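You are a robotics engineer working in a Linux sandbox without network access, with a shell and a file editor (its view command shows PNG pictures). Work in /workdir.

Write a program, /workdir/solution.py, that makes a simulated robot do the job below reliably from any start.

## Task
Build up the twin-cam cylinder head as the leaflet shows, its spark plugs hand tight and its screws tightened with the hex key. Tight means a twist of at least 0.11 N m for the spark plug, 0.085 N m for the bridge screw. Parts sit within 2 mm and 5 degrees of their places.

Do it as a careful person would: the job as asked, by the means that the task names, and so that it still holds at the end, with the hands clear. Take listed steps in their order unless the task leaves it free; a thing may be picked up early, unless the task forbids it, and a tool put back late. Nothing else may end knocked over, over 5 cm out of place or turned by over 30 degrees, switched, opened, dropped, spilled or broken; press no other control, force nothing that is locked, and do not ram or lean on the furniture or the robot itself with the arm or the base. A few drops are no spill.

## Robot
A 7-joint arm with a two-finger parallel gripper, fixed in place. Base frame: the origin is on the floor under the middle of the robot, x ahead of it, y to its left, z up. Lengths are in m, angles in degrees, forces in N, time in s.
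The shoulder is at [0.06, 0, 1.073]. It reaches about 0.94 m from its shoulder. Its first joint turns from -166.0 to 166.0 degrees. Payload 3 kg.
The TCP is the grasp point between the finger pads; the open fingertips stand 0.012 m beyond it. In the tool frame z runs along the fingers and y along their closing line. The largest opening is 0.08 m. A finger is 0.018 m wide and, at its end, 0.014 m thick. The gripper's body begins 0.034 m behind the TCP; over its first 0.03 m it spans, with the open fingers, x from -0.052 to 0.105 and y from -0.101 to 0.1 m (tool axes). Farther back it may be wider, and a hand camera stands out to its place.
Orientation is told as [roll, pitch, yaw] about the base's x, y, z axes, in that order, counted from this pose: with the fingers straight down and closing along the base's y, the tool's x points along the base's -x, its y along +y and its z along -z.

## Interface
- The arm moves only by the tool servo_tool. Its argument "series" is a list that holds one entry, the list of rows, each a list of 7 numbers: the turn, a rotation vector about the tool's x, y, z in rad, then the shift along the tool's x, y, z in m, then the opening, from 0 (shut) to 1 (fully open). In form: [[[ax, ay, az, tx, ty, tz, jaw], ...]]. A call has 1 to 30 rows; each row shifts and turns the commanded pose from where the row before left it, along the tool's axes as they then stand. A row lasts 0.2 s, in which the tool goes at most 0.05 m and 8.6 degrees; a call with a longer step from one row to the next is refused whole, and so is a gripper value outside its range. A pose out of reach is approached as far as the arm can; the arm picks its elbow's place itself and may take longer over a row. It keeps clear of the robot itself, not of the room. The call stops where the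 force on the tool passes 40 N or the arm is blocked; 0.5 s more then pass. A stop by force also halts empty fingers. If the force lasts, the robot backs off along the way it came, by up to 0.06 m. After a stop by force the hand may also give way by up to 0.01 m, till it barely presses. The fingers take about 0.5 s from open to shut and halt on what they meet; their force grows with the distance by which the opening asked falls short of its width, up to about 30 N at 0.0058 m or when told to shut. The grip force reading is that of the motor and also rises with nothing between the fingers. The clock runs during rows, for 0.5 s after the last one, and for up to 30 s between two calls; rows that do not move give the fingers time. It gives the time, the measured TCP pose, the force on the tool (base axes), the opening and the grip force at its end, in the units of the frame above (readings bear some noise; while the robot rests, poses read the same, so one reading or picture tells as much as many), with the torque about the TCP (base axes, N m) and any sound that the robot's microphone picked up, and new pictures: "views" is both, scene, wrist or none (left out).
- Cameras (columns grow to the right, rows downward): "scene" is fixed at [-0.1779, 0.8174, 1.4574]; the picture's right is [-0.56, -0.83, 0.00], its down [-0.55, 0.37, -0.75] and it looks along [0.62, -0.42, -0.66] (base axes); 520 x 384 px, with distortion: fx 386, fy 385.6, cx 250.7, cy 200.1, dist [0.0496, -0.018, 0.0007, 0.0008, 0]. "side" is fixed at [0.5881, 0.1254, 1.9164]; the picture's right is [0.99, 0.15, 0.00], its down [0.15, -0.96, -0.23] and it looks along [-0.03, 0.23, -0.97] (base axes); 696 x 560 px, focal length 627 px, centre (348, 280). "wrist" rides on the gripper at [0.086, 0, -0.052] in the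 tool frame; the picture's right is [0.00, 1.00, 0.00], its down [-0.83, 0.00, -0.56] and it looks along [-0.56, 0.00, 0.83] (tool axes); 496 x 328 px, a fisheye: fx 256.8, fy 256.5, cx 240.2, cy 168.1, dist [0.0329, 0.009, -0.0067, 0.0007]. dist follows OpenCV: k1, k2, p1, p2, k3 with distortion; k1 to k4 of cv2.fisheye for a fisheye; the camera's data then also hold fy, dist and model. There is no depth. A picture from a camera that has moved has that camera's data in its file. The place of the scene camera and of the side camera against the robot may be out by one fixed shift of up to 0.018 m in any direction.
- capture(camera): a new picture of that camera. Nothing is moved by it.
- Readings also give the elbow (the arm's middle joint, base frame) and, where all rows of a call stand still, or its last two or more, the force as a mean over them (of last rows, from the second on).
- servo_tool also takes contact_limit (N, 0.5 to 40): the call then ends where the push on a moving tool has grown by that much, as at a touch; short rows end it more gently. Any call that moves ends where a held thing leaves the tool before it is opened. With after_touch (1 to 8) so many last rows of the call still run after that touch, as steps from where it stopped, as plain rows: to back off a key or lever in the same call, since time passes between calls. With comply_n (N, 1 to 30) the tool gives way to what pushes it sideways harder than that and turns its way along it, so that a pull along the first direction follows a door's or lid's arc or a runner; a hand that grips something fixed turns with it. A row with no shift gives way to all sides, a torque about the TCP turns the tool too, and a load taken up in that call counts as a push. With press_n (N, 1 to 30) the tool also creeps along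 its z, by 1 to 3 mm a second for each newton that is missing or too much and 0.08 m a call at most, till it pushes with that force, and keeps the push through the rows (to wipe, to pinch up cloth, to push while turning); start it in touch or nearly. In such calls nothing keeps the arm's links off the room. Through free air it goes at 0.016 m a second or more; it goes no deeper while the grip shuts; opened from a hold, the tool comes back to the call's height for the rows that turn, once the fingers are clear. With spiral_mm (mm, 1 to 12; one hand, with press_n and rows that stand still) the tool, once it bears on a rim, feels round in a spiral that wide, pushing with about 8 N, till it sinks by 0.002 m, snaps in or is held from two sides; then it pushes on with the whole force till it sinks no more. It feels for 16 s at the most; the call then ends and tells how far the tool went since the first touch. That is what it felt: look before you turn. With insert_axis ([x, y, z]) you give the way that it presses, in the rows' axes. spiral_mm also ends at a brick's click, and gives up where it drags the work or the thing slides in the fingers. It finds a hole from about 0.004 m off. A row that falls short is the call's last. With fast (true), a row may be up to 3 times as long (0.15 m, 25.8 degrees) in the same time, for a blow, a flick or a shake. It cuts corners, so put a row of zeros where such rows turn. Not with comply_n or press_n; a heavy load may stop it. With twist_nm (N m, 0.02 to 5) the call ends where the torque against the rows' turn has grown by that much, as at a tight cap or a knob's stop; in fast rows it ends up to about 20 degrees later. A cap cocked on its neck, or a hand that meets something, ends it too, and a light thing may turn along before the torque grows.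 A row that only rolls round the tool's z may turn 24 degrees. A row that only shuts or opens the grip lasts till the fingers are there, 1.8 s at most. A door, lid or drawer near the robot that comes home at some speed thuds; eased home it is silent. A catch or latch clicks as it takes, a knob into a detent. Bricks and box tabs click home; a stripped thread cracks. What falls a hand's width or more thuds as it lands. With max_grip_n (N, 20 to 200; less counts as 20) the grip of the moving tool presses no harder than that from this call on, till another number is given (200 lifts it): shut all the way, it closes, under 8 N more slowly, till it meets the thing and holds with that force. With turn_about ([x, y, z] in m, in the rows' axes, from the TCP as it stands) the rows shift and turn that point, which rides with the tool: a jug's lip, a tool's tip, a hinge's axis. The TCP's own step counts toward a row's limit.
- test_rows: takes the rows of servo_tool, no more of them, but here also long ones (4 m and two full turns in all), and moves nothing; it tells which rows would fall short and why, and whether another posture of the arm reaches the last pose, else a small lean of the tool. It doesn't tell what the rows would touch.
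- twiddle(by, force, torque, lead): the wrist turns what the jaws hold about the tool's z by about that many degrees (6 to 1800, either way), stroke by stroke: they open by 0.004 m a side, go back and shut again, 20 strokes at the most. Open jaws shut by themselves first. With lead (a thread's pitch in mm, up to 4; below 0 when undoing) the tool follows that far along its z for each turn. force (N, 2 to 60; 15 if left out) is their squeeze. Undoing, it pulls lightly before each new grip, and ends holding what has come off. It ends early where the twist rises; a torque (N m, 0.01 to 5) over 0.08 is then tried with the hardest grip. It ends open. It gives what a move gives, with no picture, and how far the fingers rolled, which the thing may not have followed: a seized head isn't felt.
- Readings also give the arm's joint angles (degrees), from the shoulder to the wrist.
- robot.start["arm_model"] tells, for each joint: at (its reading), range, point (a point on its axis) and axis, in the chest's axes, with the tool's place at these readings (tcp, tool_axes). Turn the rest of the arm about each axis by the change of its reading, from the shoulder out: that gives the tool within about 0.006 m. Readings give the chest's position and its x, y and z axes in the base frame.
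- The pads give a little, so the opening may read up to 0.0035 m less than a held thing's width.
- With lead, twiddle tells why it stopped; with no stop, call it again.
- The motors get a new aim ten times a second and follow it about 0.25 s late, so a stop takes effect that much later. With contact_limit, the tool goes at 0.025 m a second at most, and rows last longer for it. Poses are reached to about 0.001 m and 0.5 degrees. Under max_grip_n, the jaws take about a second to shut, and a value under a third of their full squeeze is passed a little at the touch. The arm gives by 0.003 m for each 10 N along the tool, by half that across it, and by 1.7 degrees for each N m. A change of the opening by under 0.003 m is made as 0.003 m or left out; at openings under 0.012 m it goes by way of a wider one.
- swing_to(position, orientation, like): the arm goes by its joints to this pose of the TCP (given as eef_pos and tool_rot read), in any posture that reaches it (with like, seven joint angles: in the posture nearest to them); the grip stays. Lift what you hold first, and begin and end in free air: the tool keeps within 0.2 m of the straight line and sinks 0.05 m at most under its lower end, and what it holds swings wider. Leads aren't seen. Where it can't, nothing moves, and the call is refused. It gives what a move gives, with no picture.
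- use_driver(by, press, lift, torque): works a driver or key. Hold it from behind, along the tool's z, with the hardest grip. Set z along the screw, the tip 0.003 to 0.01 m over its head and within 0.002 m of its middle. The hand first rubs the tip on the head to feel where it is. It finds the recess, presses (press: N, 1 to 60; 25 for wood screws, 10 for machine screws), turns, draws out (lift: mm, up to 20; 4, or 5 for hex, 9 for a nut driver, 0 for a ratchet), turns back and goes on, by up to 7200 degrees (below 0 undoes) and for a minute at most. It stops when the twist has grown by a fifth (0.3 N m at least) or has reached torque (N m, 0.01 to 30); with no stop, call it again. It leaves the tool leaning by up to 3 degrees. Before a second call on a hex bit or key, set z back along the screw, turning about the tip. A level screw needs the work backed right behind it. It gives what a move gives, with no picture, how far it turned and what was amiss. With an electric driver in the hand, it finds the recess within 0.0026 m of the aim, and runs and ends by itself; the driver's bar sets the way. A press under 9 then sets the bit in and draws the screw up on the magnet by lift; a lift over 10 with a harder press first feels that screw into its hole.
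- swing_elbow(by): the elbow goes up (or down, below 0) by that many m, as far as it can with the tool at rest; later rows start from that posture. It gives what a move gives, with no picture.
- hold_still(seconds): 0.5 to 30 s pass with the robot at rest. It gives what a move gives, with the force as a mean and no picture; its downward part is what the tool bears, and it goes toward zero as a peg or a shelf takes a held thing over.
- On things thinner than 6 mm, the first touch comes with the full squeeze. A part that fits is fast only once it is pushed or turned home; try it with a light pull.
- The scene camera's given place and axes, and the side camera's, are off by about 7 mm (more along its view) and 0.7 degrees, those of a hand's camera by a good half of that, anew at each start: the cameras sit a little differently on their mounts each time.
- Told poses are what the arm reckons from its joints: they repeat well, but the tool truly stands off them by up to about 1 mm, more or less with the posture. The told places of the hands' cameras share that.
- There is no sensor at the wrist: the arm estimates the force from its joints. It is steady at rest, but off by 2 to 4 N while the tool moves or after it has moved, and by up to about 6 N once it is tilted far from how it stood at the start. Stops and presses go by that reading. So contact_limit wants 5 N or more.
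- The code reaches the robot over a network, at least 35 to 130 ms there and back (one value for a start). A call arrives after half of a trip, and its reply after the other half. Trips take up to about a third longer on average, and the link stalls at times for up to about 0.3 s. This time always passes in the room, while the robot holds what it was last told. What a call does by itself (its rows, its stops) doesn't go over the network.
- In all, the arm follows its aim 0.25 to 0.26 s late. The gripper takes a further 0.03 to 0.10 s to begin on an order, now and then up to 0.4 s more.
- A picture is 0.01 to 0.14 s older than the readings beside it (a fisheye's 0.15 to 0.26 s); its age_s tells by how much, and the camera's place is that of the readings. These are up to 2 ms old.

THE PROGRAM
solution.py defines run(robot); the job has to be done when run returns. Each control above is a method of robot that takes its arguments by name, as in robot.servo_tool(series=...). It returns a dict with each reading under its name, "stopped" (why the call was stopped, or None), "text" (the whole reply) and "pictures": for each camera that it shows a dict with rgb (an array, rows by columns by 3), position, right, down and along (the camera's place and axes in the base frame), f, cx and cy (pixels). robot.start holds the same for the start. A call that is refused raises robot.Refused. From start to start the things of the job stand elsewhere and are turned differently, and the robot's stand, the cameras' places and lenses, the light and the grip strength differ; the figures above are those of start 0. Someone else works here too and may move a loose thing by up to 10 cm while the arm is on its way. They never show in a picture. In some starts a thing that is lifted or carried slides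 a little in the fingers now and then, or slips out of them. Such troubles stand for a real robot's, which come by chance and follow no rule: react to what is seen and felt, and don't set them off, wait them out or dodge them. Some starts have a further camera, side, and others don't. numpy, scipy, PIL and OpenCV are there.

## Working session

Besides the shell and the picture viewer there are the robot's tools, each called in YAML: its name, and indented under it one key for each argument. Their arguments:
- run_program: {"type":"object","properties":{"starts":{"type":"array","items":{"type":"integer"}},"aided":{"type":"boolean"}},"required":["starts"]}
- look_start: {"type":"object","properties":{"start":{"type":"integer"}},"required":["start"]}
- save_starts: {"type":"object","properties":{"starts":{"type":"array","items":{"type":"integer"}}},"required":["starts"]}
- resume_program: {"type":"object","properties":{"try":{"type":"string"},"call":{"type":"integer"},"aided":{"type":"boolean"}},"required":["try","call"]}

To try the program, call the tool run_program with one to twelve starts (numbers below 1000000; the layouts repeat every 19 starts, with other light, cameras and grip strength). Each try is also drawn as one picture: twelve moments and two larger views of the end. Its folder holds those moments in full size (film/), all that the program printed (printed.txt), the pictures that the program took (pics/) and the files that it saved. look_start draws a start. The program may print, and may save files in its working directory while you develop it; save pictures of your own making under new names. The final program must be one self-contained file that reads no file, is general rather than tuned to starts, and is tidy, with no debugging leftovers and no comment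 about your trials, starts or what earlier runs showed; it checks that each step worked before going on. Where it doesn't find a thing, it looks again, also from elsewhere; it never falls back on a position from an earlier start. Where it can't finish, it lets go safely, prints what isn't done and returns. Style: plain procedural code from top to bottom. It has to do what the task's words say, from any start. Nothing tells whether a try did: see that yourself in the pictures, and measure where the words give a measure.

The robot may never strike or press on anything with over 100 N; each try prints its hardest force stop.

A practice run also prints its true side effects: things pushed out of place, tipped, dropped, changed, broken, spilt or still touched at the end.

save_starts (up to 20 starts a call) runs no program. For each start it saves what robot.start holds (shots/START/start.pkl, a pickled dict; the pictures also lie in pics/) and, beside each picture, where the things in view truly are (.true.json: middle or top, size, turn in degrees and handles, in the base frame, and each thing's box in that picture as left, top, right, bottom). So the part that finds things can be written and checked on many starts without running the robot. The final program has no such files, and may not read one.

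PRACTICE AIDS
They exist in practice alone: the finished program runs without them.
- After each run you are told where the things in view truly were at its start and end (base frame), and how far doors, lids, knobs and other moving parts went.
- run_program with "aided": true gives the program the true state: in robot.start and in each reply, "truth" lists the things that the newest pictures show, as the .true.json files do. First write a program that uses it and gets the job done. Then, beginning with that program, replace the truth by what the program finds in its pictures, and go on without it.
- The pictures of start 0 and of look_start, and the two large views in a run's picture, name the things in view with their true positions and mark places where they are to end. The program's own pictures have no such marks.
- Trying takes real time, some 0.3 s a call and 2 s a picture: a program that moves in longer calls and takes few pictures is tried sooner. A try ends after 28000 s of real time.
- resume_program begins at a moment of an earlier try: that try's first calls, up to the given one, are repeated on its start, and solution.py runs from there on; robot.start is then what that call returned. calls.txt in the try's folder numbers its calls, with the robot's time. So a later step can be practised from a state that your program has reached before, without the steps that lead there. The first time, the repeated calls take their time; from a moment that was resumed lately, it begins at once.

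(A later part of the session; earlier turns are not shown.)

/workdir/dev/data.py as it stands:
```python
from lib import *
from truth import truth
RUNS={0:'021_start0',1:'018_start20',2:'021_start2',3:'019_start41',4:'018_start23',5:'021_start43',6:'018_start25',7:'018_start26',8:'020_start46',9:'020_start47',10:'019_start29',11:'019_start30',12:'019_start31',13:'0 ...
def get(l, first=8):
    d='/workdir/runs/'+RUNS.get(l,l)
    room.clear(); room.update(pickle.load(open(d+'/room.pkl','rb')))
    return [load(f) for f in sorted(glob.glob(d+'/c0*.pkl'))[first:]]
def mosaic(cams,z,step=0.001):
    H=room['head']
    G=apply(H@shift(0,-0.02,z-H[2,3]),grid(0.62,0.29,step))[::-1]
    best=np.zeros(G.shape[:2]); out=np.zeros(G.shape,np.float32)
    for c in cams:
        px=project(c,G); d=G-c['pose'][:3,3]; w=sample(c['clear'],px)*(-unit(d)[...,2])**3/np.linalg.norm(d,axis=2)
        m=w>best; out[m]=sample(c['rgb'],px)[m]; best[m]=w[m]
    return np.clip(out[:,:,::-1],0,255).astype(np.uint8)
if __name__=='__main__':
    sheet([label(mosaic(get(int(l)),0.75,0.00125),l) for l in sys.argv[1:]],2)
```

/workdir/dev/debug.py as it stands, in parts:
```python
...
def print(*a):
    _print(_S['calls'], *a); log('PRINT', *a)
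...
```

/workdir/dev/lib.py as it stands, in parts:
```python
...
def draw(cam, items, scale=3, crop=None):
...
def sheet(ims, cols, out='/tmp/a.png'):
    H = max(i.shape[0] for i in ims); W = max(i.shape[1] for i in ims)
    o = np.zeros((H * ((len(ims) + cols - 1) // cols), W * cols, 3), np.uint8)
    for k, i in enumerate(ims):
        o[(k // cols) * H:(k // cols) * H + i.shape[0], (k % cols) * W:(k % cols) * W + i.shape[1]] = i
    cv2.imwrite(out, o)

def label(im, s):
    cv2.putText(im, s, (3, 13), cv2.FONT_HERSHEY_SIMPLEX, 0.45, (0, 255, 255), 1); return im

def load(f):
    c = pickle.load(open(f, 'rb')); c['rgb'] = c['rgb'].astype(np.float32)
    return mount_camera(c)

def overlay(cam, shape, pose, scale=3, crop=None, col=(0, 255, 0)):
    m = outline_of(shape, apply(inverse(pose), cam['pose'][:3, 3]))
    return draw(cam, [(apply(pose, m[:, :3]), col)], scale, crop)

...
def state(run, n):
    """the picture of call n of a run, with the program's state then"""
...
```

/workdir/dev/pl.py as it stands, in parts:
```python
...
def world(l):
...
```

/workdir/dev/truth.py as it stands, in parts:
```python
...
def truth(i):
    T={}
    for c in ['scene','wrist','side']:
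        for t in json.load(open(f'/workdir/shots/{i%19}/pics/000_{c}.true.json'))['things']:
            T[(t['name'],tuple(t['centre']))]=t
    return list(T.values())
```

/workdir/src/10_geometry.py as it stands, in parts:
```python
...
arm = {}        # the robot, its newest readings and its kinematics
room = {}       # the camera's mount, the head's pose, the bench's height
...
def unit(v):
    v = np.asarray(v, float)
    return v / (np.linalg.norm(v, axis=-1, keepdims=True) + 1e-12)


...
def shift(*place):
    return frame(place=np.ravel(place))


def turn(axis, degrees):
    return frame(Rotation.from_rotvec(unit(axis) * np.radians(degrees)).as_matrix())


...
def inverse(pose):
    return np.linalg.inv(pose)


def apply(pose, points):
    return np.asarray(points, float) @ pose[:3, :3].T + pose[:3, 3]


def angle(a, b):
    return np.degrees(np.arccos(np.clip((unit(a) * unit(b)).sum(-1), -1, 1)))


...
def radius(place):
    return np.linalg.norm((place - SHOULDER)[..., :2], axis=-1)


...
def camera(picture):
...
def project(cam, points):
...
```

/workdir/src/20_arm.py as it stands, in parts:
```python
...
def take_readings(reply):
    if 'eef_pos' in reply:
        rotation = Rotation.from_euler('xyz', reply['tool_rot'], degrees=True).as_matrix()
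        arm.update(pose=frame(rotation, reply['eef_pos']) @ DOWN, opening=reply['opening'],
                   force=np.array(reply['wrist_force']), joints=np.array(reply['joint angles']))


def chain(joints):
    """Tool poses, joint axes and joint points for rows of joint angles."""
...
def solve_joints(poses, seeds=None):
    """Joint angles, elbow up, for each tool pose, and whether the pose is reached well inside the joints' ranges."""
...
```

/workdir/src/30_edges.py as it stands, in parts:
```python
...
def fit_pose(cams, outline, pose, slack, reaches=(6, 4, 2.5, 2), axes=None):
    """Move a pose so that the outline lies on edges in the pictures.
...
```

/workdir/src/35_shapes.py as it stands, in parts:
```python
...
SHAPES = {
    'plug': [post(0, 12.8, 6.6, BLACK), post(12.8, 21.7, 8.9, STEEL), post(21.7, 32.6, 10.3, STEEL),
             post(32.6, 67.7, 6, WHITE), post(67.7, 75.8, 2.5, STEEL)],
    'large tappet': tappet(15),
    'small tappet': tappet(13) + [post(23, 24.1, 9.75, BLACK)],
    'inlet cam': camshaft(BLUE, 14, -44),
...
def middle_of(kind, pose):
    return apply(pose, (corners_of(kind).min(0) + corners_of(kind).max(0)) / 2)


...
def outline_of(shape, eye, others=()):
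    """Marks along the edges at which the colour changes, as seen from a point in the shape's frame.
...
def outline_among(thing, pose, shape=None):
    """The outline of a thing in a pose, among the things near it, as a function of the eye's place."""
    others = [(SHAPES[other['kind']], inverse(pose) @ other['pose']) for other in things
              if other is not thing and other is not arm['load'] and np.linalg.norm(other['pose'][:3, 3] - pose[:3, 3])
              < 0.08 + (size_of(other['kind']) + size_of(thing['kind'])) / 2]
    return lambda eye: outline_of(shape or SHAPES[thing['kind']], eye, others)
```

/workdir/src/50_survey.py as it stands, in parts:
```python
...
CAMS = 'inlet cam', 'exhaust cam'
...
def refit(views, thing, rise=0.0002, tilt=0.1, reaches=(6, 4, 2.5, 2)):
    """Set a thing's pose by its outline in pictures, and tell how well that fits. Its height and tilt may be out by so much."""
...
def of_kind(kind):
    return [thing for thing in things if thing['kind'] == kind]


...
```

```bash
cd /workdir/dev && export OMP_NUM_THREADS=1 OPENBLAS_NUM_THREADS=1 && cat > t19.py <<'E'
from lib import *
import glob
for f in sorted(glob.glob('../runs/025*/c0*.pkl'))+sorted(glob.glob('../runs/025*/c1*.pkl')):
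    cam,(a,r,t),truth=pickle.load(open(f,'rb')); arm.update(a)
    j=solve_joints([a['pose']])[0][0]
    d=j-a['joints']
    if np.abs(d[[2,4]]).max()>22 or f.endswith('888.pkl') or f.endswith('886.pkl'): print(f[-9:-4],a['joints'],j.round(0),'lean %.0f'%angle(a['pose'][:3,2],-Z), 'r %.2f'%radius(a['pose'][:3,3]))
print([ (x['name']) for x in truth]); print([x for x in truth if 'key' in x['name']])
E
python3 t19.py; W=200 ./lg 025 884 900
```

```text
c0012 [   6.4   18.8   25.1  119.3  -11.3   44.3 -187.5] [  31.   17.    0.  119.   -0.   44. -195.] lean 0 r 0.58
c0020 [  44.5   49.1   27.6   84.5  -45.3   20.9 -151.5] [  68.   44.   -0.   88.   -0.   14. -179.] lean 34 r 0.81
c0022 [  39.4   28.1   18.7  116.5  -52.3    4.4 -138.6] [  63.   26.   -0.  121.   -0.   -1. -180.] lean 34 r 0.68
c0024 [  81.4   12.   -38.   142.8  -63.2  -13.8 -122.4] [  55.    8.    0.  150.   -0.  -12. -179.] lean 34 r 0.53
c0027 [ 78.3  26.5 -39.7 110.4  13.5  84.  -11.6] [ 42.  21.   0. 111.  -0.  82.  -0.] lean 34 r 0.49
c0029 [ 72.8  11.5 -52.2 130.9   7.7  76.4  -6.9] [ 21.   7.   0. 131.   0.  76.   0.] lean 34 r 0.40
c0031 [ 60.6  11.  -68.  134.9   8.5  75.5  -8.2] [ -7.   4.   0. 135.  -0.  75.  -0.] lean 34 r 0.38
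c0033 [ 29.5  28.1 -65.5 122.5  20.7  81.9 -18.5] [-33.  12.   0. 123.  -0.  78.  -0.] lean 34 r 0.43
c0035 [ 29.4  35.2 -54.5  93.5  20.1 100.1 -16.9] [-14.  23.   0.  94.  -0.  96.   0.] lean 34 r 0.54
c0037 [ 47.   29.5 -49.4  97.4  16.2  97.4 -14. ] [ 6. 21. -0. 98.  0. 95. -0.] lean 34 r 0.52
c0074 [  92.6   43.8  -41.   127.7  -26.7  -14.6 -114.8] [  87.   41.  -27.  129.   17.  -14. -157.] lean 35 r 0.61
c0082 [116.5  73.9 -66.6 127.   72.5   7.3  19.6] [110.  57. -71. 134. -20.  -4.  94.] lean 55 r 0.60
c0098 [ 58.1  22.9 -25.3 113.7  12.5  46.8  74.5] [ 34.  21.  -0. 114.  -1.  46.  83.] lean 1 r 0.61
c0112 [ 28.9  30.6 -23.8 102.   11.9  70.4  -8. ] [  8.  28.   0. 102.   0.  69.   0.] lean 20 r 0.58
c0117 [ 51.1  24.6 -38.6 120.9  22.7  41.5  79.6] [ 13.  19.  -0. 122.  -0.  39.  95.] lean 0 r 0.58
c0214 [  45.4   67.4   38.4   65.2  -45.1   50.8 -161.9] [  69.   59.    0.   68.    0.   43. -181.] lean 10 r 0.79
c0265 [  4.7  19.7  29.4 134.2  18.5  16.  -66. ] [ 32.  17.   3. 132.  39.  20. -81.] lean 20 r 0.56
c0289 [   0.8   16.8   28.2  136.   -30.3   22.  -135.3] [  32.   14.   -1.  137.  -11.   19. -149.] lean 10 r 0.53
c0305 [  28.9   74.8   25.7   46.6  -33.4   43.3 -166.9] [  41.   72.   -0.   48.   -1.   40. -178.] lean 20 r 0.85
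c0357 [ 79.5  46.2 -34.5  97.3  46.6  28.7 -28.6] [ 48.  39.  -0. 101.  -0.  20.   1.] lean 20 r 0.73
c0359 [  60.1   47.7  -19.4   84.2   26.7   32.  -109.5] [ 44.  46.   0.  85.   2.  29. -96.] lean 20 r 0.78
c0374 [ 85.9  47.3 -29.1  76.2  19.7  82.  -10.2] [66. 43. -0. 77. -0. 80.  0.] lean 20 r 0.66
c0379 [109.3  42.1 -45.9  99.7  36.6  54.4  72.8] [ 70.  31.   0. 102.   0.  47.  94.] lean 0 r 0.66
c0381 [ 97.7  50.8 -37.2  95.4  35.4  50.   45.3] [66. 42. -0. 97. -2. 44. 67.] lean 4 r 0.66
c0393 [ 84.2  46.4 -26.5  76.7  18.   81.2  -9.8] [65. 43.  0. 77.  0. 79. -0.] lean 20 r 0.66
c0398 [107.8  40.9 -43.8 100.1  34.4  53.1  74.1] [ 70.  31.  -0. 102.  -0.  47.  95.] lean 0 r 0.66
c0400 [ 96.2  50.  -35.3  95.3  33.9  49.6  47.3] [66. 43. -0. 97. -2. 44. 68.] lean 4 r 0.66
c0412 [ 82.8  46.6 -24.6  75.4  16.5  82.3  -9.1] [66. 44.  0. 76. -0. 81. -0.] lean 20 r 0.66
c0417 [105.8  40.  -41.4  99.9  32.2  52.4  75.4] [ 70.  32.  -0. 101.  -0.  47.  95.] lean 0 r 0.66
c0419 [ 94.5  48.6 -32.9  96.4  32.8  47.4  46.6] [66. 42. -0. 98. -1. 42. 66.] lean 2 r 0.66
c0431 [ 81.5  45.7 -22.8  76.5  15.3  81.   -8.4] [65. 43.  0. 77.  0. 80. -0.] lean 20 r 0.66
c0436 [104.4  39.  -39.6 100.3  30.8  51.7  76.2] [ 70.  31.   0. 102.  -0.  47.  95.] lean 0 r 0.66
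c0438 [ 93.2  48.  -31.4  96.4  30.3  47.1  47.6] [66. 42. -0. 98. -2. 43. 66.] lean 3 r 0.66
c0455 [103.2  38.2 -38.  100.6  29.3  51.3  77.1] [ 70.  31.   0. 102.   0.  47.  95.] lean 0 r 0.66
c0457 [ 90.8  46.8 -28.4  96.9  28.5  45.5  49.4] [66. 42. -0. 98. -1. 42. 67.] lean 2 r 0.66
c0474 [101.6  37.2 -35.9 100.9  27.4  50.7  77.7] [ 70.  31.   0. 102.   0.  47.  94.] lean 0 r 0.66
c0476 [ 89.9  47.1 -27.6  95.4  24.9  48.2  52.2] [66. 43. -0. 96. -2. 45. 68.] lean 5 r 0.66
c0493 [ 99.   36.5 -33.  100.5  25.2  50.4  79.3] [ 70.  31.   0. 101.   0.  47.  94.] lean 0 r 0.66
c0495 [ 88.1  45.6 -25.4  97.3  23.4  46.1  54.5] [66. 42. -0. 98. -2. 43. 69.] lean 4 r 0.66
c0512 [ 96.9  35.5 -30.3 101.   22.4  49.5  81.1] [ 70.  31.  -0. 102.  -0.  47.  95.] lean 0 r 0.66
c0514 [ 86.4  45.9 -23.5  95.8  21.2  46.4  52. ] [66. 43. -0. 97. -2. 44. 66.] lean 4 r 0.66
c0531 [ 94.9  35.2 -28.2 100.5  20.8  49.6  81.7] [ 70.  32.  -0. 101.  -0.  47.  95.] lean 0 r 0.66
c0550 [ 92.5  34.2 -25.4 101.2  19.   48.6  82.6] [ 70.  31.   0. 102.   0.  47.  94.] lean 0 r 0.66
c0566 [  46.2   43.    24.7   86.   -20.2   55.6 -169. ] [  66.   40.    0.   87.   -0.   53. -180.] lean 0 r 0.71
c0569 [ 90.2  33.8 -22.8 100.8  16.7  48.9  84.5] [ 70.  32.   0. 101.   0.  47.  95.] lean 0 r 0.66
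c0585 [  43.5   43.8   28.3   86.1  -23.4   56.1 -167.3] [  66.   40.   -0.   87.   -0.   53. -180.] lean 0 r 0.71
c0604 [  42.    44.1   30.1   86.6  -25.1   55.8 -166.1] [  66.   40.   -0.   88.   -0.   53. -180.] lean 0 r 0.71
c0623 [  39.8   45.4   33.5   85.9  -28.    57.2 -164.8] [  66.   40.   -0.   87.   -0.   53. -180.] lean 0 r 0.71
c0642 [  37.1   47.1   37.3   85.3  -31.5   58.4 -163.4] [  66.   40.    0.   87.   -0.   53. -180.] lean 0 r 0.71
c0661 [  35.2   48.3   40.1   85.   -34.    59.4 -162.4] [  66.   40.    0.   87.   -0.   53. -180.] lean 0 r 0.71
c0667 [ 41.2  47.3  28.3  95.1 -30.4  49.7 -96. ] [  66.   43.   -0.   96.   -3.   45. -112.] lean 5 r 0.66
c0679 [  22.9   34.2   42.5  115.   -48.3   25.3 -147.7] [  65.   25.    0.  118.    1.   16. -181.] lean 20 r 0.66
c0683 [ 33.1  36.5  31.8 100.  -24.   50.5 -79.8] [ 61.  32.   0. 101.  -0.  47. -94.] lean 0 r 0.66
c0685 [ 40.   48.2  30.1  94.7 -32.4  50.  -96.3] [  66.   43.   -0.   96.   -3.   45. -113.] lean 4 r 0.66
c0697 [  21.    35.2   44.7  114.8  -51.2   26.6 -145.7] [  66.   25.    0.  119.    0.   17. -180.] lean 20 r 0.66
c0701 [ 31.1  37.1  34.2 100.2 -26.1  50.8 -78.7] [ 61.  32.  -0. 101.  -0.  47. -94.] lean 0 r 0.66
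c0703 [ 37.7  49.8  33.3  93.2 -35.   53.6 -95.3] [  66.   43.   -0.   95.   -3.   47. -113.] lean 6 r 0.66
c0715 [  19.7   36.2   46.2  114.4  -53.1   27.8 -144.6] [  66.   25.   -0.  118.   -0.   17. -180.] lean 20 r 0.66
c0717 [ 43.6  25.4  22.6 114.5 -14.2  42.7   9.2] [ 65.  24.  -0. 115.  -0.  42.  -0.] lean 0 r 0.61
c0719 [ 29.6  37.6  35.9 100.2 -27.2  51.  -78. ] [ 61.  32.   0. 101.   0.  47. -95.] lean 0 r 0.66
c0721 [ 35.5  49.   34.5  96.3 -36.1  50.1 -91.6] [  66.   42.   -0.   98.   -2.   43. -111.] lean 4 r 0.66
c0746 [   2.8   33.4   38.2  108.   -27.5   47.8 -124.7] [  38.   27.   -0.  109.   -0.   44. -142.] lean 0 r 0.63
c0767 [  -4.2   16.9   27.   128.2  -12.2   37.7 -148.3] [  23.   15.    0.  128.    0.   37. -157.] lean 0 r 0.54
c0791 [121.3  54.4 -79.4 136.8 -51.3  -6.4 118. ] [123.  56. -73. 141.  -8.  -8.  80.] lean 55 r 0.57
c0808 [ 50.7  10.9 -32.3 131.9   6.4  59.   -4.8] [ 19.   9.   0. 132.  -0.  59.   0.] lean 20 r 0.45
c0812 [ 35.1   2.3 -22.8 147.1   1.2  30.9 -97.1] [ 12.   2.   0. 147.  -1.  31. -96.] lean 0 r 0.45
c0831 [ 88.8  33.2 -28.7 104.   20.4  48.4  82. ] [ 63.  30.  -0. 105.  -0.  46.  95.] lean 0 r 0.65
c0852 [ 36.1  56.5 -22.1  74.1  33.9  65.5  36.6] [20. 54.  1. 75. 13. 61. 46.] lean 15 r 0.71
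c0866 [  39.9   40.3   22.7   90.   -18.1   53.5 -170. ] [  58.   38.    0.   90.   -0.   52. -180.] lean 0 r 0.70
c0869 [ 84.3  31.9 -23.6 104.3  17.1  47.3  83.9] [ 63.  30.   0. 105.   0.  46.  94.] lean 0 r 0.65
c0886 [  27.9   44.5   -8.3   99.2   -0.9   25.1 -154.7] [  22.   44.   -2.   99.  -10.   26. -149.] lean 13 r 0.70
c0894 [ 35.5  64.3 -29.6  61.1  31.6  81.5   3.6] [18. 60.  0. 62.  5. 77. 14.] lean 20 r 0.70
c0906 [ 74.8  43.1 -22.5  80.9  14.5  79.4  -8. ] [58. 41.  0. 81.  0. 78.  0.] lean 20 r 0.65
c0911 [ 98.1  36.8 -39.7 103.7  30.1  50.4  75.9] [ 63.  29.   0. 105.   0.  45.  94.] lean 0 r 0.65
c0913 [ 65.   47.3 -20.2  93.4  59.4  67.5  42.1] [46. 45.  3. 95. 44. 58. 49.] lean 39 r 0.65
c0920 [  36.1   21.1  -25.4  121.9   76.9   50.8 -125.4] [  12.   19.    1.  122.   70.   44. -123.] lean 45 r 0.60
c0931 [  34.3   19.5  -23.2  123.3   77.4   49.3 -126.3] [  12.   18.    1.  124.   71.   43. -124.] lean 45 r 0.59
c0933 [ 45.4  14.2 -51.7 135.9  17.5  36.1 -79.1] [ -7.   9.  -0. 136.  -1.  35. -66.] lean 1 r 0.51
c0940 [ 72.4  13.6 -32.3 115.6   8.9  53.5 -51. ] [ 42.  12.   0. 116.  -0.  53. -45.] lean 0 r 0.59
c0950 [  64.4  -10.9  -49.6  160.5  -18.1   27.6 -208.5] [ -85.   53.   93.  155.  -70.   58. -174.] lean 0 r 0.37
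c0962 [  77.2  -17.9  -60.1  150.7  -23.9   41.1 -162.4] [  19.   -9.    0.  152.    0.   38. -180.] lean 0 r 0.42
c0964 [ 51.3  -6.4 -32.2 142.7  -3.4  62.9   2.8] [ 19.  -5.  -0. 143.   0.  63.  -0.] lean 20 r 0.39
c0966 [ 56.3 -22.4 -46.5 157.5 -25.4  41.  -77.5] [ 13. -16.   0. 158.  -0.  38. -96.] lean 0 r 0.38
c0968 [ 54.4  -7.8 -35.5 155.1 -12.1  37.7 -31.2] [ 20.  -6.   0. 155.  -4.  37. -37.] lean 6 r 0.38
c0975 [ 64.7  11.5 -23.7 116.7   5.5  52.6 -48.9] [ 42.  11.   0. 117.  -0.  52. -45.] lean 0 r 0.58
c0983 [ 54.4  30.4 -24.2  90.2  13.4  62.5 -52.7] [ 35.  28.  -0.  91.  -0.  61. -45.] lean 0 r 0.69
c1047 [ -2.9  -8.5  23.  160.8   8.   27.   12.6] [ 19.  -8.  -0. 161.   1.  27.  18.] lean 0 r 0.38
['large tappet', 'large tappet', 'large tappet', 'large tappet', 'small tappet', 'small tappet', 'small tappet', 'small tappet', 'inlet camshaft', 'exhaust camshaft', 'bearing bridge', 'bearing bridge', 'spark plug', 'spark plug', 'bridge screw', 'bridge screw']
[]
 884 2214 refit -> 0.8846 screw<86.3 -64.0 21.4|0 0 1> [cam884] TRUE-me [-174. 127.8 0.7] tilt 0 me 0.2
 884 2214 sits -> True 
 884 2214 install screw <88.0 64.0 20.7|0 0 1> 0.009 0.0108
 884 2214 best_pick -> {cost=inf} 
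 884 2214 best_pick -> {cost=14.85 thing=screw<49.8 157.9 -79.3|0.99 0.01 0.10> number=341 tool=<65.3 162.0 -66.8|0.02 0.23 -0.97> way=} 
 884 2214 approach screw<49.8 157.9 -79.3|0.99 0.01 0.10> <65.3 162.0 -66.8|0.02 0.23 -0.97> 0.038 
 886 2222 refit -> 0.9259 screw<49.5 157.6 -79.4|0.99 0.01 0.10> [cam886] TRUE-me [ 0.7 -0.2 0.1] tilt 84 me 84.0
 890 2229 * servo_tool <62.1 164.4 -60.9|0.02 0.24 -0.97> opening: 0.0381 | the forearm leant on something, up to 45 N | hardest press of base, trunk or arm so far: 45 N | stops so far: 2, the hardest
 890 2229 lower -> 0.005892 <62.1 164.4 -60.9|0.02 0.24 -0.97> off [2.6 2.8 5.9]
 891 2231 PRINT Trying again: the fingers met something on the way to the screw
 891 2231 install screw <88.0 64.0 20.7|0 0 1> 0.009 0.0108
 891 2231 best_pick -> {cost=inf} 
 891 2231 best_pick -> {cost=16.29 thing=screw<49.5 157.6 -79.4|0.99 0.01 0.10> number=334 tool=<64.9 157.3 -66.3|0.01 -0.34 -0.94> way=} 
 891 2231 approach screw<49.5 157.6 -79.4|0.99 0.01 0.10> <64.9 157.3 -66.3|0.01 -0.34 -0.94> 0.038 
 894 2241 refit -> 0.9524 screw<49.7 158.0 -79.4|0.99 0 0.10> [cam894] TRUE-me [ 0.5 -0.4 0.1] tilt 84 me 84.0
 897 2247 lower -> 0.0003421 <65.3 158.1 -65.9|0.01 -0.34 -0.94> off [ 0.6 -0.2 0.3]
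 898 2248 grasp -> None grip(use 1 w 31) open 29.8
 899 2249 stop_over <-246.2 -162.1 -67.1|0.01 0.01 -1>
```

```bash
cd /workdir/dev && export OMP_NUM_THREADS=1 OPENBLAS_NUM_THREADS=1 && cat > t20.py <<'E'
from lib import *
cam=state('025',886); H=room['head']; Hi=inverse(H)
P=arm['pose'].copy(); print((Hi@P).round(3))
P[:3,3]=apply(H,(0.0621,0.1644,-0.0609))
j=solve_joints([P],[arm['joints']])[0]; print(j)
T,ax,pt=chain(j)
for i in range(7): print(i+1,(apply(Hi,pt[0,i])*1000).round(),(Hi[:3,:3]@ax[0,i]).round(2))
for t in things: print(t['kind'],(apply(Hi,t['pose'][:3,3])*1000).round(),t['fitted'],end='; ')
E
python3 t20.py; python3 -c "
import cv2,numpy as np
a=cv2.imread('/workdir/runs/025_start14/film/09_2272s.png'); print(a.shape)
b=cv2.imread('/workdir/runs/025_start14/film/10_2698s.png')
cv2.imwrite('/tmp/a.png',np.hstack([a,b]))"; ls ../runs/025*/pics | grep -v wrist | head
```

```text
[[ 0.033  0.999  0.025  0.065]
 [ 0.974 -0.038  0.224  0.162]
 [ 0.225  0.017 -0.974 -0.022]
 [ 0.     0.     0.     1.   ]]
[[  27.62176642   49.80964039   -7.99557778   96.21547522   -0.65419001   22.84941065 -154.3643765 ]]
1 [ 300. -501.  251.] [0. 0. 1.]
2 [ 300. -501.  251.] [-0.89 -0.46  0.  ]
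3 [ 188. -287.  455.] [-0.35  0.68  0.65]
4 [ 174. -235.  393.] [-0.92 -0.38 -0.11]
5 [ 92.  39. 124.] [-0.13  0.55 -0.82]
6 [ 92.  39. 124.] [-0.92 -0.39 -0.11]
7 [ 60. 142.  37.] [ 0.03  0.22 -0.97]
head [0. 0. 0.] True; leaflet [-39. 234. -82.] False; key [367.   1.  31.] False; stand [367.   1. -82.] False; inlet cam [ 0. 43. 22.] True; block [ 275. -145.  -81.] False; rack [-307.   13.  -82.] False; bridge [88.  0. 22.] True; bridge [-88.   0.  22.] True; large tappet [ 24.  43. -15.] True; large tappet [-60.  43. -15.] True; large tappet [-25.  43. -15.] True; large tappet [ 59.  43. -15.] True; small tappet [-60. -43. -15.] True; small tappet [ 60. -43. -15.] True; small tappet [ 25. -43. -15.] True; small tappet [-24. -43. -15.] True; screw [ 50. 158. -79.] False; screw [-88. -64.  21.] True; plug [-42.   0. -12.] True; plug [ 42.   0. -12.] True; exhaust cam [  0. -43.  22.] True; screw [-88.  64.  21.] True; screw [ 88. -64.  21.] True; (400, 640, 3)
000_scene.json
000_scene.png
000_side.json
000_side.png
```

```bash
cd /workdir/dev && cat > t21.py <<'E'
from lib import *
ims=[]
for s in (0,3,7,11):
    d=pickle.load(open('../shots/%d/start.pkl'%s,'rb'))
    arm.update(model=d['arm_model'],chest=np.array(d['chest position']),load=None,jaw=1.0,failed=[]); take_readings(d)
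    for n in ('scene','side'):
        if n in d['pictures']:
            cam=camera(d['pictures'][n]); c=project(cam,apply(arm['pose'],(0,0,-0.15)))
            H,W=cam['rgb'].shape[:2]
            if not(0<c[0]<W and 0<c[1]<H): continue
            r=int(cam['focal'][0]*0.22/np.linalg.norm(cam['pose'][:3,3]-apply(arm['pose'],(0,0,-0.15))))
            im=np.pad(cam['rgb'][:,:,::-1].astype(np.uint8),((r,r),(r,r),(0,0)))[int(c[1]):int(c[1])+2*r,int(c[0]):int(c[0])+2*r]
            im=cv2.resize(im,(400,400),interpolation=cv2.INTER_CUBIC)
            for v,col in ((X,(0,0,255)),(Y,(0,255,0))):
                p=(project(cam,apply(arm['pose'],[(0,0,-0.11),0.1*v+(0,0,-0.11)]))-c+r)*200/r
                cv2.line(im,tuple(p[0].astype(int)),tuple(p[1].astype(int)),col,1)
            ims.append(label(im,'%d %s'%(s,n)))
sheet(ims[:6],3)
E
python3 t21.py
```

```text
(no output)
```

View /tmp/a.png

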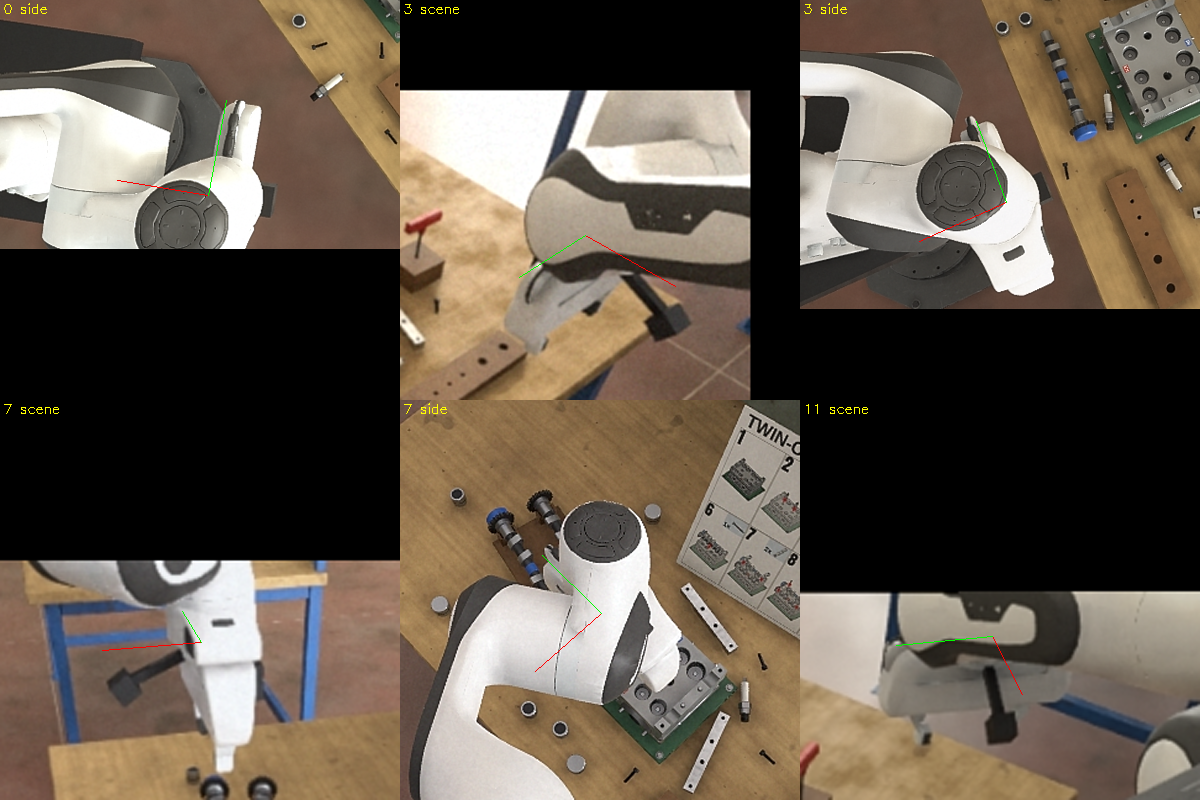

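```bash
cd /workdir/dev && export OMP_NUM_THREADS=1 OPENBLAS_NUM_THREADS=1 && cat > t18.py <<'E'
from pl import *
for l in range(19):
    world(l); H=room['head']; o=[]
    for k,n in zip(CAMS,('inlet camshaft','exhaust camshaft')):
        for t in of_kind(k):
            P=inverse(H)@t['pose']; T=[x for x in truth(l) if x['name']==n]
            o.append('%.1f/%s'%(np.degrees(np.arctan2(P[2,1],P[2,2])),T[0]['tilt'] if T else '?'))
    print(l,*o,end=' | ')
print(T)
E
python3 t18.py; cat truth.py; W=150 ./lg 025 326 360;  W=150 ./lg 025 725 737
```

```text
0 1.1/0 0.5/0 | 1 1.7/0 0.4/0 | 2 2.5/0 2.9/0 | 3 26.8/24 0.1/0 | 4 74.5/81 -0.3/0 | 5 2.0/0 -0.4/0 | 6 77.9/81 -8.9/10 | 7 -9.0/0 -1.2/0 | 8 -155.4/149 -0.2/0 | 9 -87.6/91 -0.9/0 | 10 2.7/0 0.1/0 | 11 -3.0/0 -3.6/0 | 12 0.8/0 0.5/0 | 13 1.8/0 -2.1/0 | 14 -0.3/0 1.7/0 | 15 -0.9/0 -4.5/10 | 16 0.3/0 1.1/0 | 17 2.9/0 0.8/0 | 18 -6.5/0 -8.1/10 | [{'name': 'exhaust camshaft', 'centre': [0.58, 0.339, 0.758], 'size': [0.216, 0.051, 0.051], 'yaw': -80.0, 'tilt': 10, 'foot_top_z': [0.722, 0.795], 'box': [69, 290, 191, 335]}]
import json
def truth(i):
    T={}
    for c in ['scene','wrist','side']:
        for t in json.load(open(f'/workdir/shots/{i%19}/pics/000_{c}.true.json'))['things']:
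            T[(t['name'],tuple(t['centre']))]=t
    return list(T.values())
 326 925 press_home -> True 
 326 925 install inlet cam <-0.0 43.0 22.5|0 0 1> 0 0.011
 326 925 best_pick -> {cost=0.86 thing=inlet cam<-304.0 -26.4 -45.8|0 -0.01 1> number=119 tool=<-308.0 -26.4 -42.9|0.01 -0.10 -1> way=} 
 326 925 approach inlet cam<-304.0 -26.4 -45.8|0 -0.01 1> <-308.0 -26.4 -42.9|0.01 -0.10 -1> 0.0246 
 329 931 refit -> 0.6056 inlet cam<-304.3 -26.7 -45.8|0 -0.01 1> [cam329] TRUE-me [-0.2 -0.1 0.2] tilt 0 me 0.5
 332 937 lower -> -0.0001663 <-307.9 -26.9 -43.0|0.01 -0.10 -1> off [-0.1 -0.4 -0.2]
 333 938 grasp -> None grip(use 0 w 18) open 17.4
 334 940 insert <-4.0 43.3 25.5|0 -0.10 -0.99> 0.011
 336 944 slide -> 0.000578 cam336 TRUE-me [0.8 0.2 0.1] tilt 0 me 0.2
 338 948 lower -> 0.001273 <-3.4 43.2 26.6|-0.01 -0.11 -0.99> off [-0.1 -0.2 1.3]
 342 952 refit -> 0.767 inlet cam<-0.6 42.7 22.4|0.01 0 1> [cam342] TRUE-me [ 1.3 -0. -0.1] tilt 1 me 0.4
 342 952 sits -> True 
 342 952 install exhaust cam <0.0 -43.0 22.5|0 0 1> 0 0.011
 342 952 best_pick -> {cost=2.089 thing=exhaust cam<-310.4 53.1 -45.5|0 -0.03 1> number=5 tool=<-314.4 52.1 -42.6|-0.01 0.24 -0.97> way=} 
 342 952 approach exhaust cam<-310.4 53.1 -45.5|0 -0.03 1> <-314.4 52.1 -42.6|-0.01 0.24 -0.97> 0.0246 
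 344 957 refit -> 0.5652 exhaust cam<-310.4 52.8 -45.5|0 -0.03 1> [cam344] TRUE-me [-1.2 -0.3 -0.1] tilt 0 me 1.9
 347 964 lower -> -0.001249 <-313.9 52.0 -43.8|-0.01 0.24 -0.97> off [ 0.2 -0.5 -1.2]
 348 965 grasp -> None grip(use 0 w 18) open 17.0
 349 966 * servo_tool <-314.6 52.6 -17.8|-0.01 0.24 -0.97> opening: 0.0 | stopped in row 2: the held thing left the tool; the commanded pose is now th
 349 966 PRINT Trying again: the arm did not get there: stopped in row 2: the held thing left the tool; the commanded pose is now the measured one
 349 966 find_again exhaust cam<-311.1 53.3 -19.5|0 -0.03 1>
 350 968 * servo_tool <-314.3 52.4 11.1|-0.01 0.24 -0.97> opening: 0.0 | stopped in row 1: the held thing left the tool; the commanded pose is now the
 352 974 * swing_to <-285.4 22.9 258.8|-0.43 0.38 -0.82> opening: 0.0
 359 990 refit -> 0.5889 exhaust cam<-310.5 54.9 -46.4|-0.02 0.23 0.97> [cam355 cam359 cam357] TRUE-me [-0.1 -0.4 -0.2] tilt 37 me 13.6
 359 990 refit -> 0.7079 exhaust cam<-310.4 54.8 -46.4|-0.05 0.61 0.79> [cam355 cam359 cam357] TRUE-me [-0.2 -0.2 -0.2] tilt 37 me 38.0
 359 990 install exhaust cam <0.0 -43.0 22.5|0 0 1> 0 0.011
 359 990 best_pick -> {cost=inf} 
 359 990 best_pick -> {cost=15.47 thing=exhaust cam<-310.4 54.8 -46.4|-0.05 0.61 0.79> number=134 tool=<-313.6 54.3 -43.5|-0.26 0.05 -0.96> way=} 
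 359 990 approach exhaust cam<-310.4 54.8 -46.4|-0.05 0.61 0.79> <-313.6 54.3 -43.5|-0.26 0.05 -0.96> 0.0246 
 725 1877 grasp -> None grip(use 0 w 18) open 17.4
 726 1878 insert <-4.0 -44.2 25.2|0 0.41 -0.91> 0.011
 728 1883 slide -> 0.0008802 cam728 TRUE-me [-0.1 -0.1 0.5] tilt 1 me 0.1
 733 1890 lower -> -0.0001993 <-2.5 -44.3 25.1|0 0.41 -0.91> off [-0.1 -0.1 -0.2]
 737 1896 refit -> 0.6752 exhaust cam<-0.2 -43.2 22.6|0.01 0 1> [cam737] TRUE-me [ 0.6 -0. -0.3] tilt 20 me 0.4
 737 1896 sits -> True 
 737 1896 install bridge <-88.0 0.0 22.5|0 0 1> 0 0.0085
 737 1896 best_pick -> {cost=0.501 thing=bridge<312.6 140.7 -81.2|0 0 1> number=0 tool=<312.6 140.7 -65.7|0 0 -1> way=} 
 737 1896 approach bridge<312.6 140.7 -81.2|0 0 1> <312.6 140.7 -65.7|0 0 -1> 0.025 
```

```bash
cd /workdir/dev && export OMP_NUM_THREADS=1 OPENBLAS_NUM_THREADS=1 && cat > t22.py <<'E'
from lib import *
import glob
ns=[int(f[-8:-4]) for f in sorted(glob.glob('../runs/025*/c[01]*.pkl'))]
ims=[]
for n in ns:
    if not(329<=n<=400 or 720<n<935): continue
    cam=state('025',n); H=room['head']; o=[]
    for k,nm in zip(CAMS,('inlet camshaft','exhaust camshaft')):
        for t in of_kind(k):
            T=[x for x in cam['truth'] if x['name']==nm]
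            d=np.linalg.norm(t['pose'][:3,3]-cam['pose'][:3,3])
            if t is arm['load'] or not T or d>0.24 or angle(t['pose'][:3,3]-cam['pose'][:3,3],cam['pose'][:3,2])>35: continue
            if np.linalg.norm(middle_of(k,t['pose'])-T[0]['centre'])>0.005: continue
            refit([cam],t,0.0002,0.1)
            pose=t['pose']; lobes=SHAPES[k][-4:]
            res=[]
            for out in (lambda P:(lambda eye:outline_of(lobes,eye)),lambda P:outline_among(t,P)):
                tr=[fit_pose([cam],out(pose@turn(X,r)),pose@turn(X,r),(3e-4,3e-4,2e-4,8,0.05,0.2),(3,2,2),pose) for r in range(-30,31,10)]
                P,s=max(tr,key=lambda i:i[1]); res.append('%.1f(%.2f)'%(np.degrees(np.arctan2(P[2,1],P[2,2])),s))
            sight=H[:3,:3].T@unit(t['pose'][:3,3]-cam['pose'][:3,3])
            o.append('%s T%s %s d%.2f s(%.1f %.1f)'%(k[:2],T[0]['tilt'],' '.join(res),d,*sight[:2]))
    if o: print(n,' | '.join(o))
    if n in (329,342,737,755): ims.append(label(overlay(cam,SHAPES['exhaust cam' if n>700 else 'inlet cam'],of_kind('exhaust cam' if n>700 else 'inlet cam')[0]['pose'],2,(600,560)),str(n)))
sheet(ims,3)
E
python3 t22.py
```

```text
329 in T0 -0.7(0.32) -0.2(0.60) d0.12 s(-0.6 -0.1)
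342 in T1 -30.0(0.00) 0.4(0.79) d0.12 s(-0.7 -0.1)
344 ex T0 -0.4(0.26) 0.7(0.59) d0.12 s(-0.7 0.0)
362 ex T37 -40.1(0.13) -38.6(0.58) d0.14 s(0.5 0.1)
381 ex T45 -47.8(0.46) -45.7(0.61) d0.13 s(0.0 0.7)
400 ex T45 -46.7(0.47) -45.4(0.58) d0.13 s(0.0 0.7)
721 ex T27 -28.0(0.31) -20.3(0.54) d0.12 s(0.0 -0.7)
728 in T1 -3.5(0.22) -2.3(0.70) d0.15 s(-0.5 0.7)
737 in T1 -2.4(0.24) -3.5(0.69) d0.16 s(-0.5 0.7) | ex T20 -30.0(0.00) -17.9(0.76) d0.12 s(-0.7 0.2)
746 ex T20 -9.4(0.22) -20.5(0.62) d0.18 s(0.5 -0.7)
767 ex T20 -17.1(0.17) -12.9(0.69) d0.18 s(-0.5 -0.7)
791 in T1 -30.0(0.00) -22.4(0.66) d0.22 s(0.4 0.9)
797 in T1 17.1(0.06) -5.6(0.73) d0.22 s(0.4 0.9)
840 ex T20 -30.0(0.00) 0.0(0.46) d0.22 s(0.3 -0.9)
849 ex T20 -30.0(0.00) -11.7(0.44) d0.22 s(0.3 -0.9)
878 in T1 -1.8(0.09) 1.9(0.50) d0.23 s(-0.8 0.5) | ex T20 -30.0(0.00) 0.2(0.59) d0.20 s(-1.0 0.2)
884 in T1 0.6(0.21) -0.2(0.64) d0.23 s(-0.8 0.5) | ex T20 -30.0(0.00) -23.8(0.60) d0.20 s(-1.0 0.2)
920 in T1 -30.0(0.00) 0.7(0.69) d0.19 s(-1.0 -0.0) | ex T20 2.2(0.13) 0.7(0.50) d0.22 s(-0.9 -0.4)
931 in T1 -30.0(0.00) -7.7(0.57) d0.20 s(-1.0 -0.0) | ex T19 -14.9(0.11) -20.8(0.51) d0.21 s(-0.9 -0.4)
```

View /tmp/a.png

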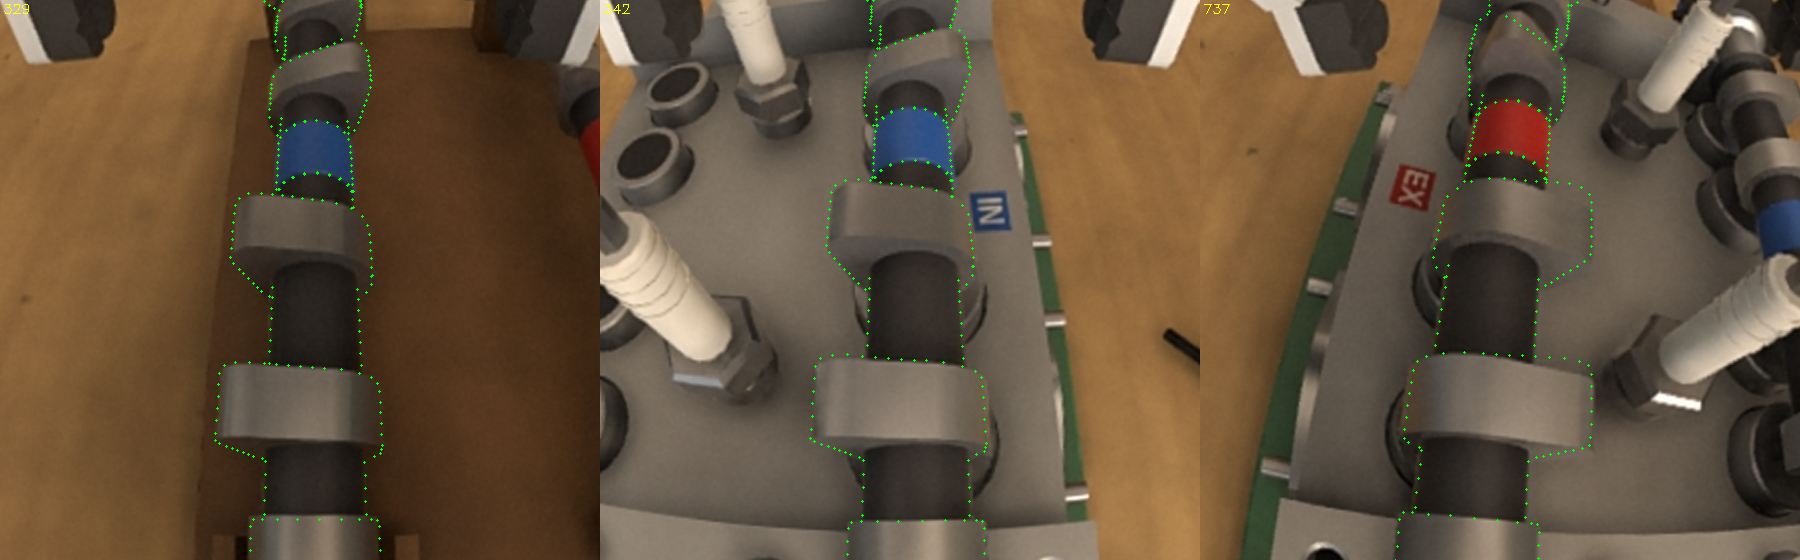

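```bash
cd /workdir/dev && export OMP_NUM_THREADS=1 OPENBLAS_NUM_THREADS=1 && cat > t23.py <<'E'
from lib import *
import glob,time
ns=[int(f[-8:-4]) for f in sorted(glob.glob('../runs/025*/c[01]*.pkl'))]
NAME = {'plug': 'spark plug', 'inlet cam': 'inlet camshaft', 'exhaust cam': 'exhaust camshaft', 'bridge': 'bearing bridge', 'screw': 'bridge screw'}
ims=[]
for n in ns:
    a=pickle.load(open(glob.glob('../runs/025*/c%04d.pkl'%n)[0],'rb'))[1][0]
    if not a['load']: continue
    cam=state('025',n); thing=arm['load']; k=thing['kind']; pose=cam['tool']@arm['held']; t0=time.time()
    tr=[]
    out=outline_among(thing,pose); marks=out(apply(inverse(pose),cam['pose'][:3,3]))
    for dz in (0,0.003,0.006,0.009):
        for a in (0,-6,6):
            P=shift(0,0,-dz)@cam['tool']@turn(Y,a)@arm['held']
            Q,s=fit_pose([cam],lambda e:marks,P,(0.001,0.0003,0.001,0.5,2,0.5),(5,3,2),cam['tool'])
            D=inverse(cam['tool'])@Q@inverse(arm['held'])
            tr.append((s-8*np.linalg.norm(D[:3,3])-0.003*abs(np.degrees(D[0,2])),s,Q,D))
    f=lambda t:'%.2f %s %.1f'%(t[1],(t[3][:3,3]*1000).round(1),np.degrees(t[3][0,2]))
    b=max(tr,key=lambda t:t[0]); T=[x for x in cam['truth'] if x['name']==NAME.get(k,k)]
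    e=''
    if T:
        m0,m1=middle_of(k,pose),middle_of(k,b[2]); T=min(T,key=lambda t:np.linalg.norm(t['centre']-m0))
        e='true-nom %s true-fit %s tilt %s'%((cam['tool'][:3,:3].T@(T['centre']-m0)*1000).round(1),(cam['tool'][:3,:3].T@(T['centre']-m1)*1000).round(1),T['tilt'])
    print(n,k[:7],f(tr[0]),'|',f(b) if b is not tr[0] else '',e)
    if n in (940,1003,1016,1047,831,117): ims.append(label(draw(cam,[(apply(pose,marks[:,:3]),(0,0,255)),(apply(b[2],marks[:,:3]),(0,255,0))],2,(500,600)),str(n)))
sheet(ims,3)
E
python3 t23.py | sed 's/  */ /g'
```

```text
82 plug 0.54 [0.6 0.1 0.3] -1.2 | 0.55 [0.7 0.1 0.4] -3.1 true-nom [-0.6 -0.5 0.5] true-fit [-0.6 -0.8 -0.3] tilt 1
126 plug 0.36 [ 0.8 -0.1 0.1] 1.2 | 0.49 [ 1.9 -0.1 0.6] -3.5 true-nom [0.2 0.1 0.8] true-fit [-0.8 0.4 -0.3] tilt 0
153 large t 0.80 [ 0.3 -0.1 0. ] -0.7 | true-nom [ 0.9 -0.2 -0.3] true-fit [ 0.8 -0.1 -0.3] tilt 0
174 large t 0.68 [ 0.1 -0.2 0. ] -1.2 | true-nom [-1. -0.2 0.8] true-fit [-0.8 -0. 0.8] tilt 0
196 large t 0.66 [-0. -0.1 0.7] -0.1 | 0.70 [-1.4 -0.1 2. ] 1.7 true-nom [0.6 0.2 0.7] true-fit [ 1.6 0.4 -1.3] tilt 0
222 large t 0.65 [ 0. -0.1 -0.4] -0.5 | true-nom [-1. -0. -0.4] true-fit [-0.9 0.1 0. ] tilt 0
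244 small t 0.68 [ 1. -0.1 -0.5] -1.2 | 0.70 [ 0.2 -0.1 -0.2] -3.8 true-nom [1.2 0.2 0.6] true-fit [1.9 0.2 1. ] tilt 0
265 small t 0.62 [-0.8 -0. -0.2] 0.3 | true-nom [-0.8 0.2 -0.2] true-fit [-0. 0.2 -0.1] tilt 0
289 small t 0.72 [-0.4 -0. -0.8] -0.6 | 0.73 [-0.8 -0. -0.6] -1.1 true-nom [-0.3 0.2 -1.7] true-fit [ 0.8 0.3 -1.1] tilt 0
313 small t 0.78 [ 0.4 -0.1 -1.5] -1.4 | true-nom [-1.7 -0.2 -0.3] true-fit [-1.8 -0.1 1.3] tilt 1
336 inlet c 0.85 [-0.5 -0.1 0.2] -0.6 | true-nom [0.9 0.1 0.2] true-fit [1.4 0.2 0.1] tilt 0
728 exhaust 0.62 [-0.3 -0. -0.8] -0.2 | true-nom [ 0.3 -0.2 -0.4] true-fit [ 0.5 -0.2 0.5] tilt 1
746 bridge 0.68 [ 0.2 -0.1 -0. ] 0.2 | true-nom [-0.1 0.5 0.5] true-fit [-0.3 0.6 0.5] tilt 0
767 bridge 0.68 [ 0.1 -0.2 1. ] 0.3 | 0.69 [ 0.1 -0.2 1.1] 0.3 true-nom [-0.2 0.3 1.6] true-fit [-0.3 0.5 0.6] tilt 0
791 screw 0.82 [-0.6 -0.2 0. ] -0.1 | 0.84 [-1.1 -0.3 -0.4] 5.4 true-nom [ 135.3 -252.9 76.6] true-fit [ 134.8 -252.5 77.6] tilt 84
840 screw 0.89 [0.6 0. 0.5] 0.0 | true-nom [-0. 1.2 0.7] true-fit [-0.6 1.2 0.2] tilt 1
878 screw 0.97 [ 0.4 -0.1 0.3] -0.0 | 1.00 [ 1.1 -0.1 0.6] -4.8 true-nom [-109.3 -94.9 166.5] true-fit [-109. -94.8 165.8] tilt 0
920 screw 0.87 [-0.2 -0.1 0.2] -0.4 | 0.92 [ 0.6 -0. 0.6] -5.4 true-nom [-0.8 0.1 0.9] true-fit [0.4 0.1 0.2] tilt 3
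940 key 0.81 [ 0.1 0.1 -0. ] -1.0 | 
950 key 0.93 [ 0.5 0. -0.6] -3.0 | 
975 key 0.82 [-0.1 0. -0.3] -1.0 | 
983 key 0.84 [ 0.1 -0.1 -0.5] -0.3 | 
993 key 0.79 [ 0.2 -0. -0.8] -0.2 | 
1003 key 0.91 [ 0.1 -0. -1.4] 0.1 | 
1016 key 0.91 [-0.1 -0.2 -1.5] -0.1 | 
1027 key 0.49 [ 0.5 -0.2 -0.1] 0.4 | 0.52 [ 0.9 -0.2 0.7] 3.8 
1037 key 0.54 [ 0.1 -0.1 0.3] 0.3 | 0.62 [ 1.3 -0.2 5.5] -1.9 
1047 key 0.57 [-0.4 -0.1 0.3] 2.2 | 0.66 [ 2. -0.2 4.3] -0.4 
```

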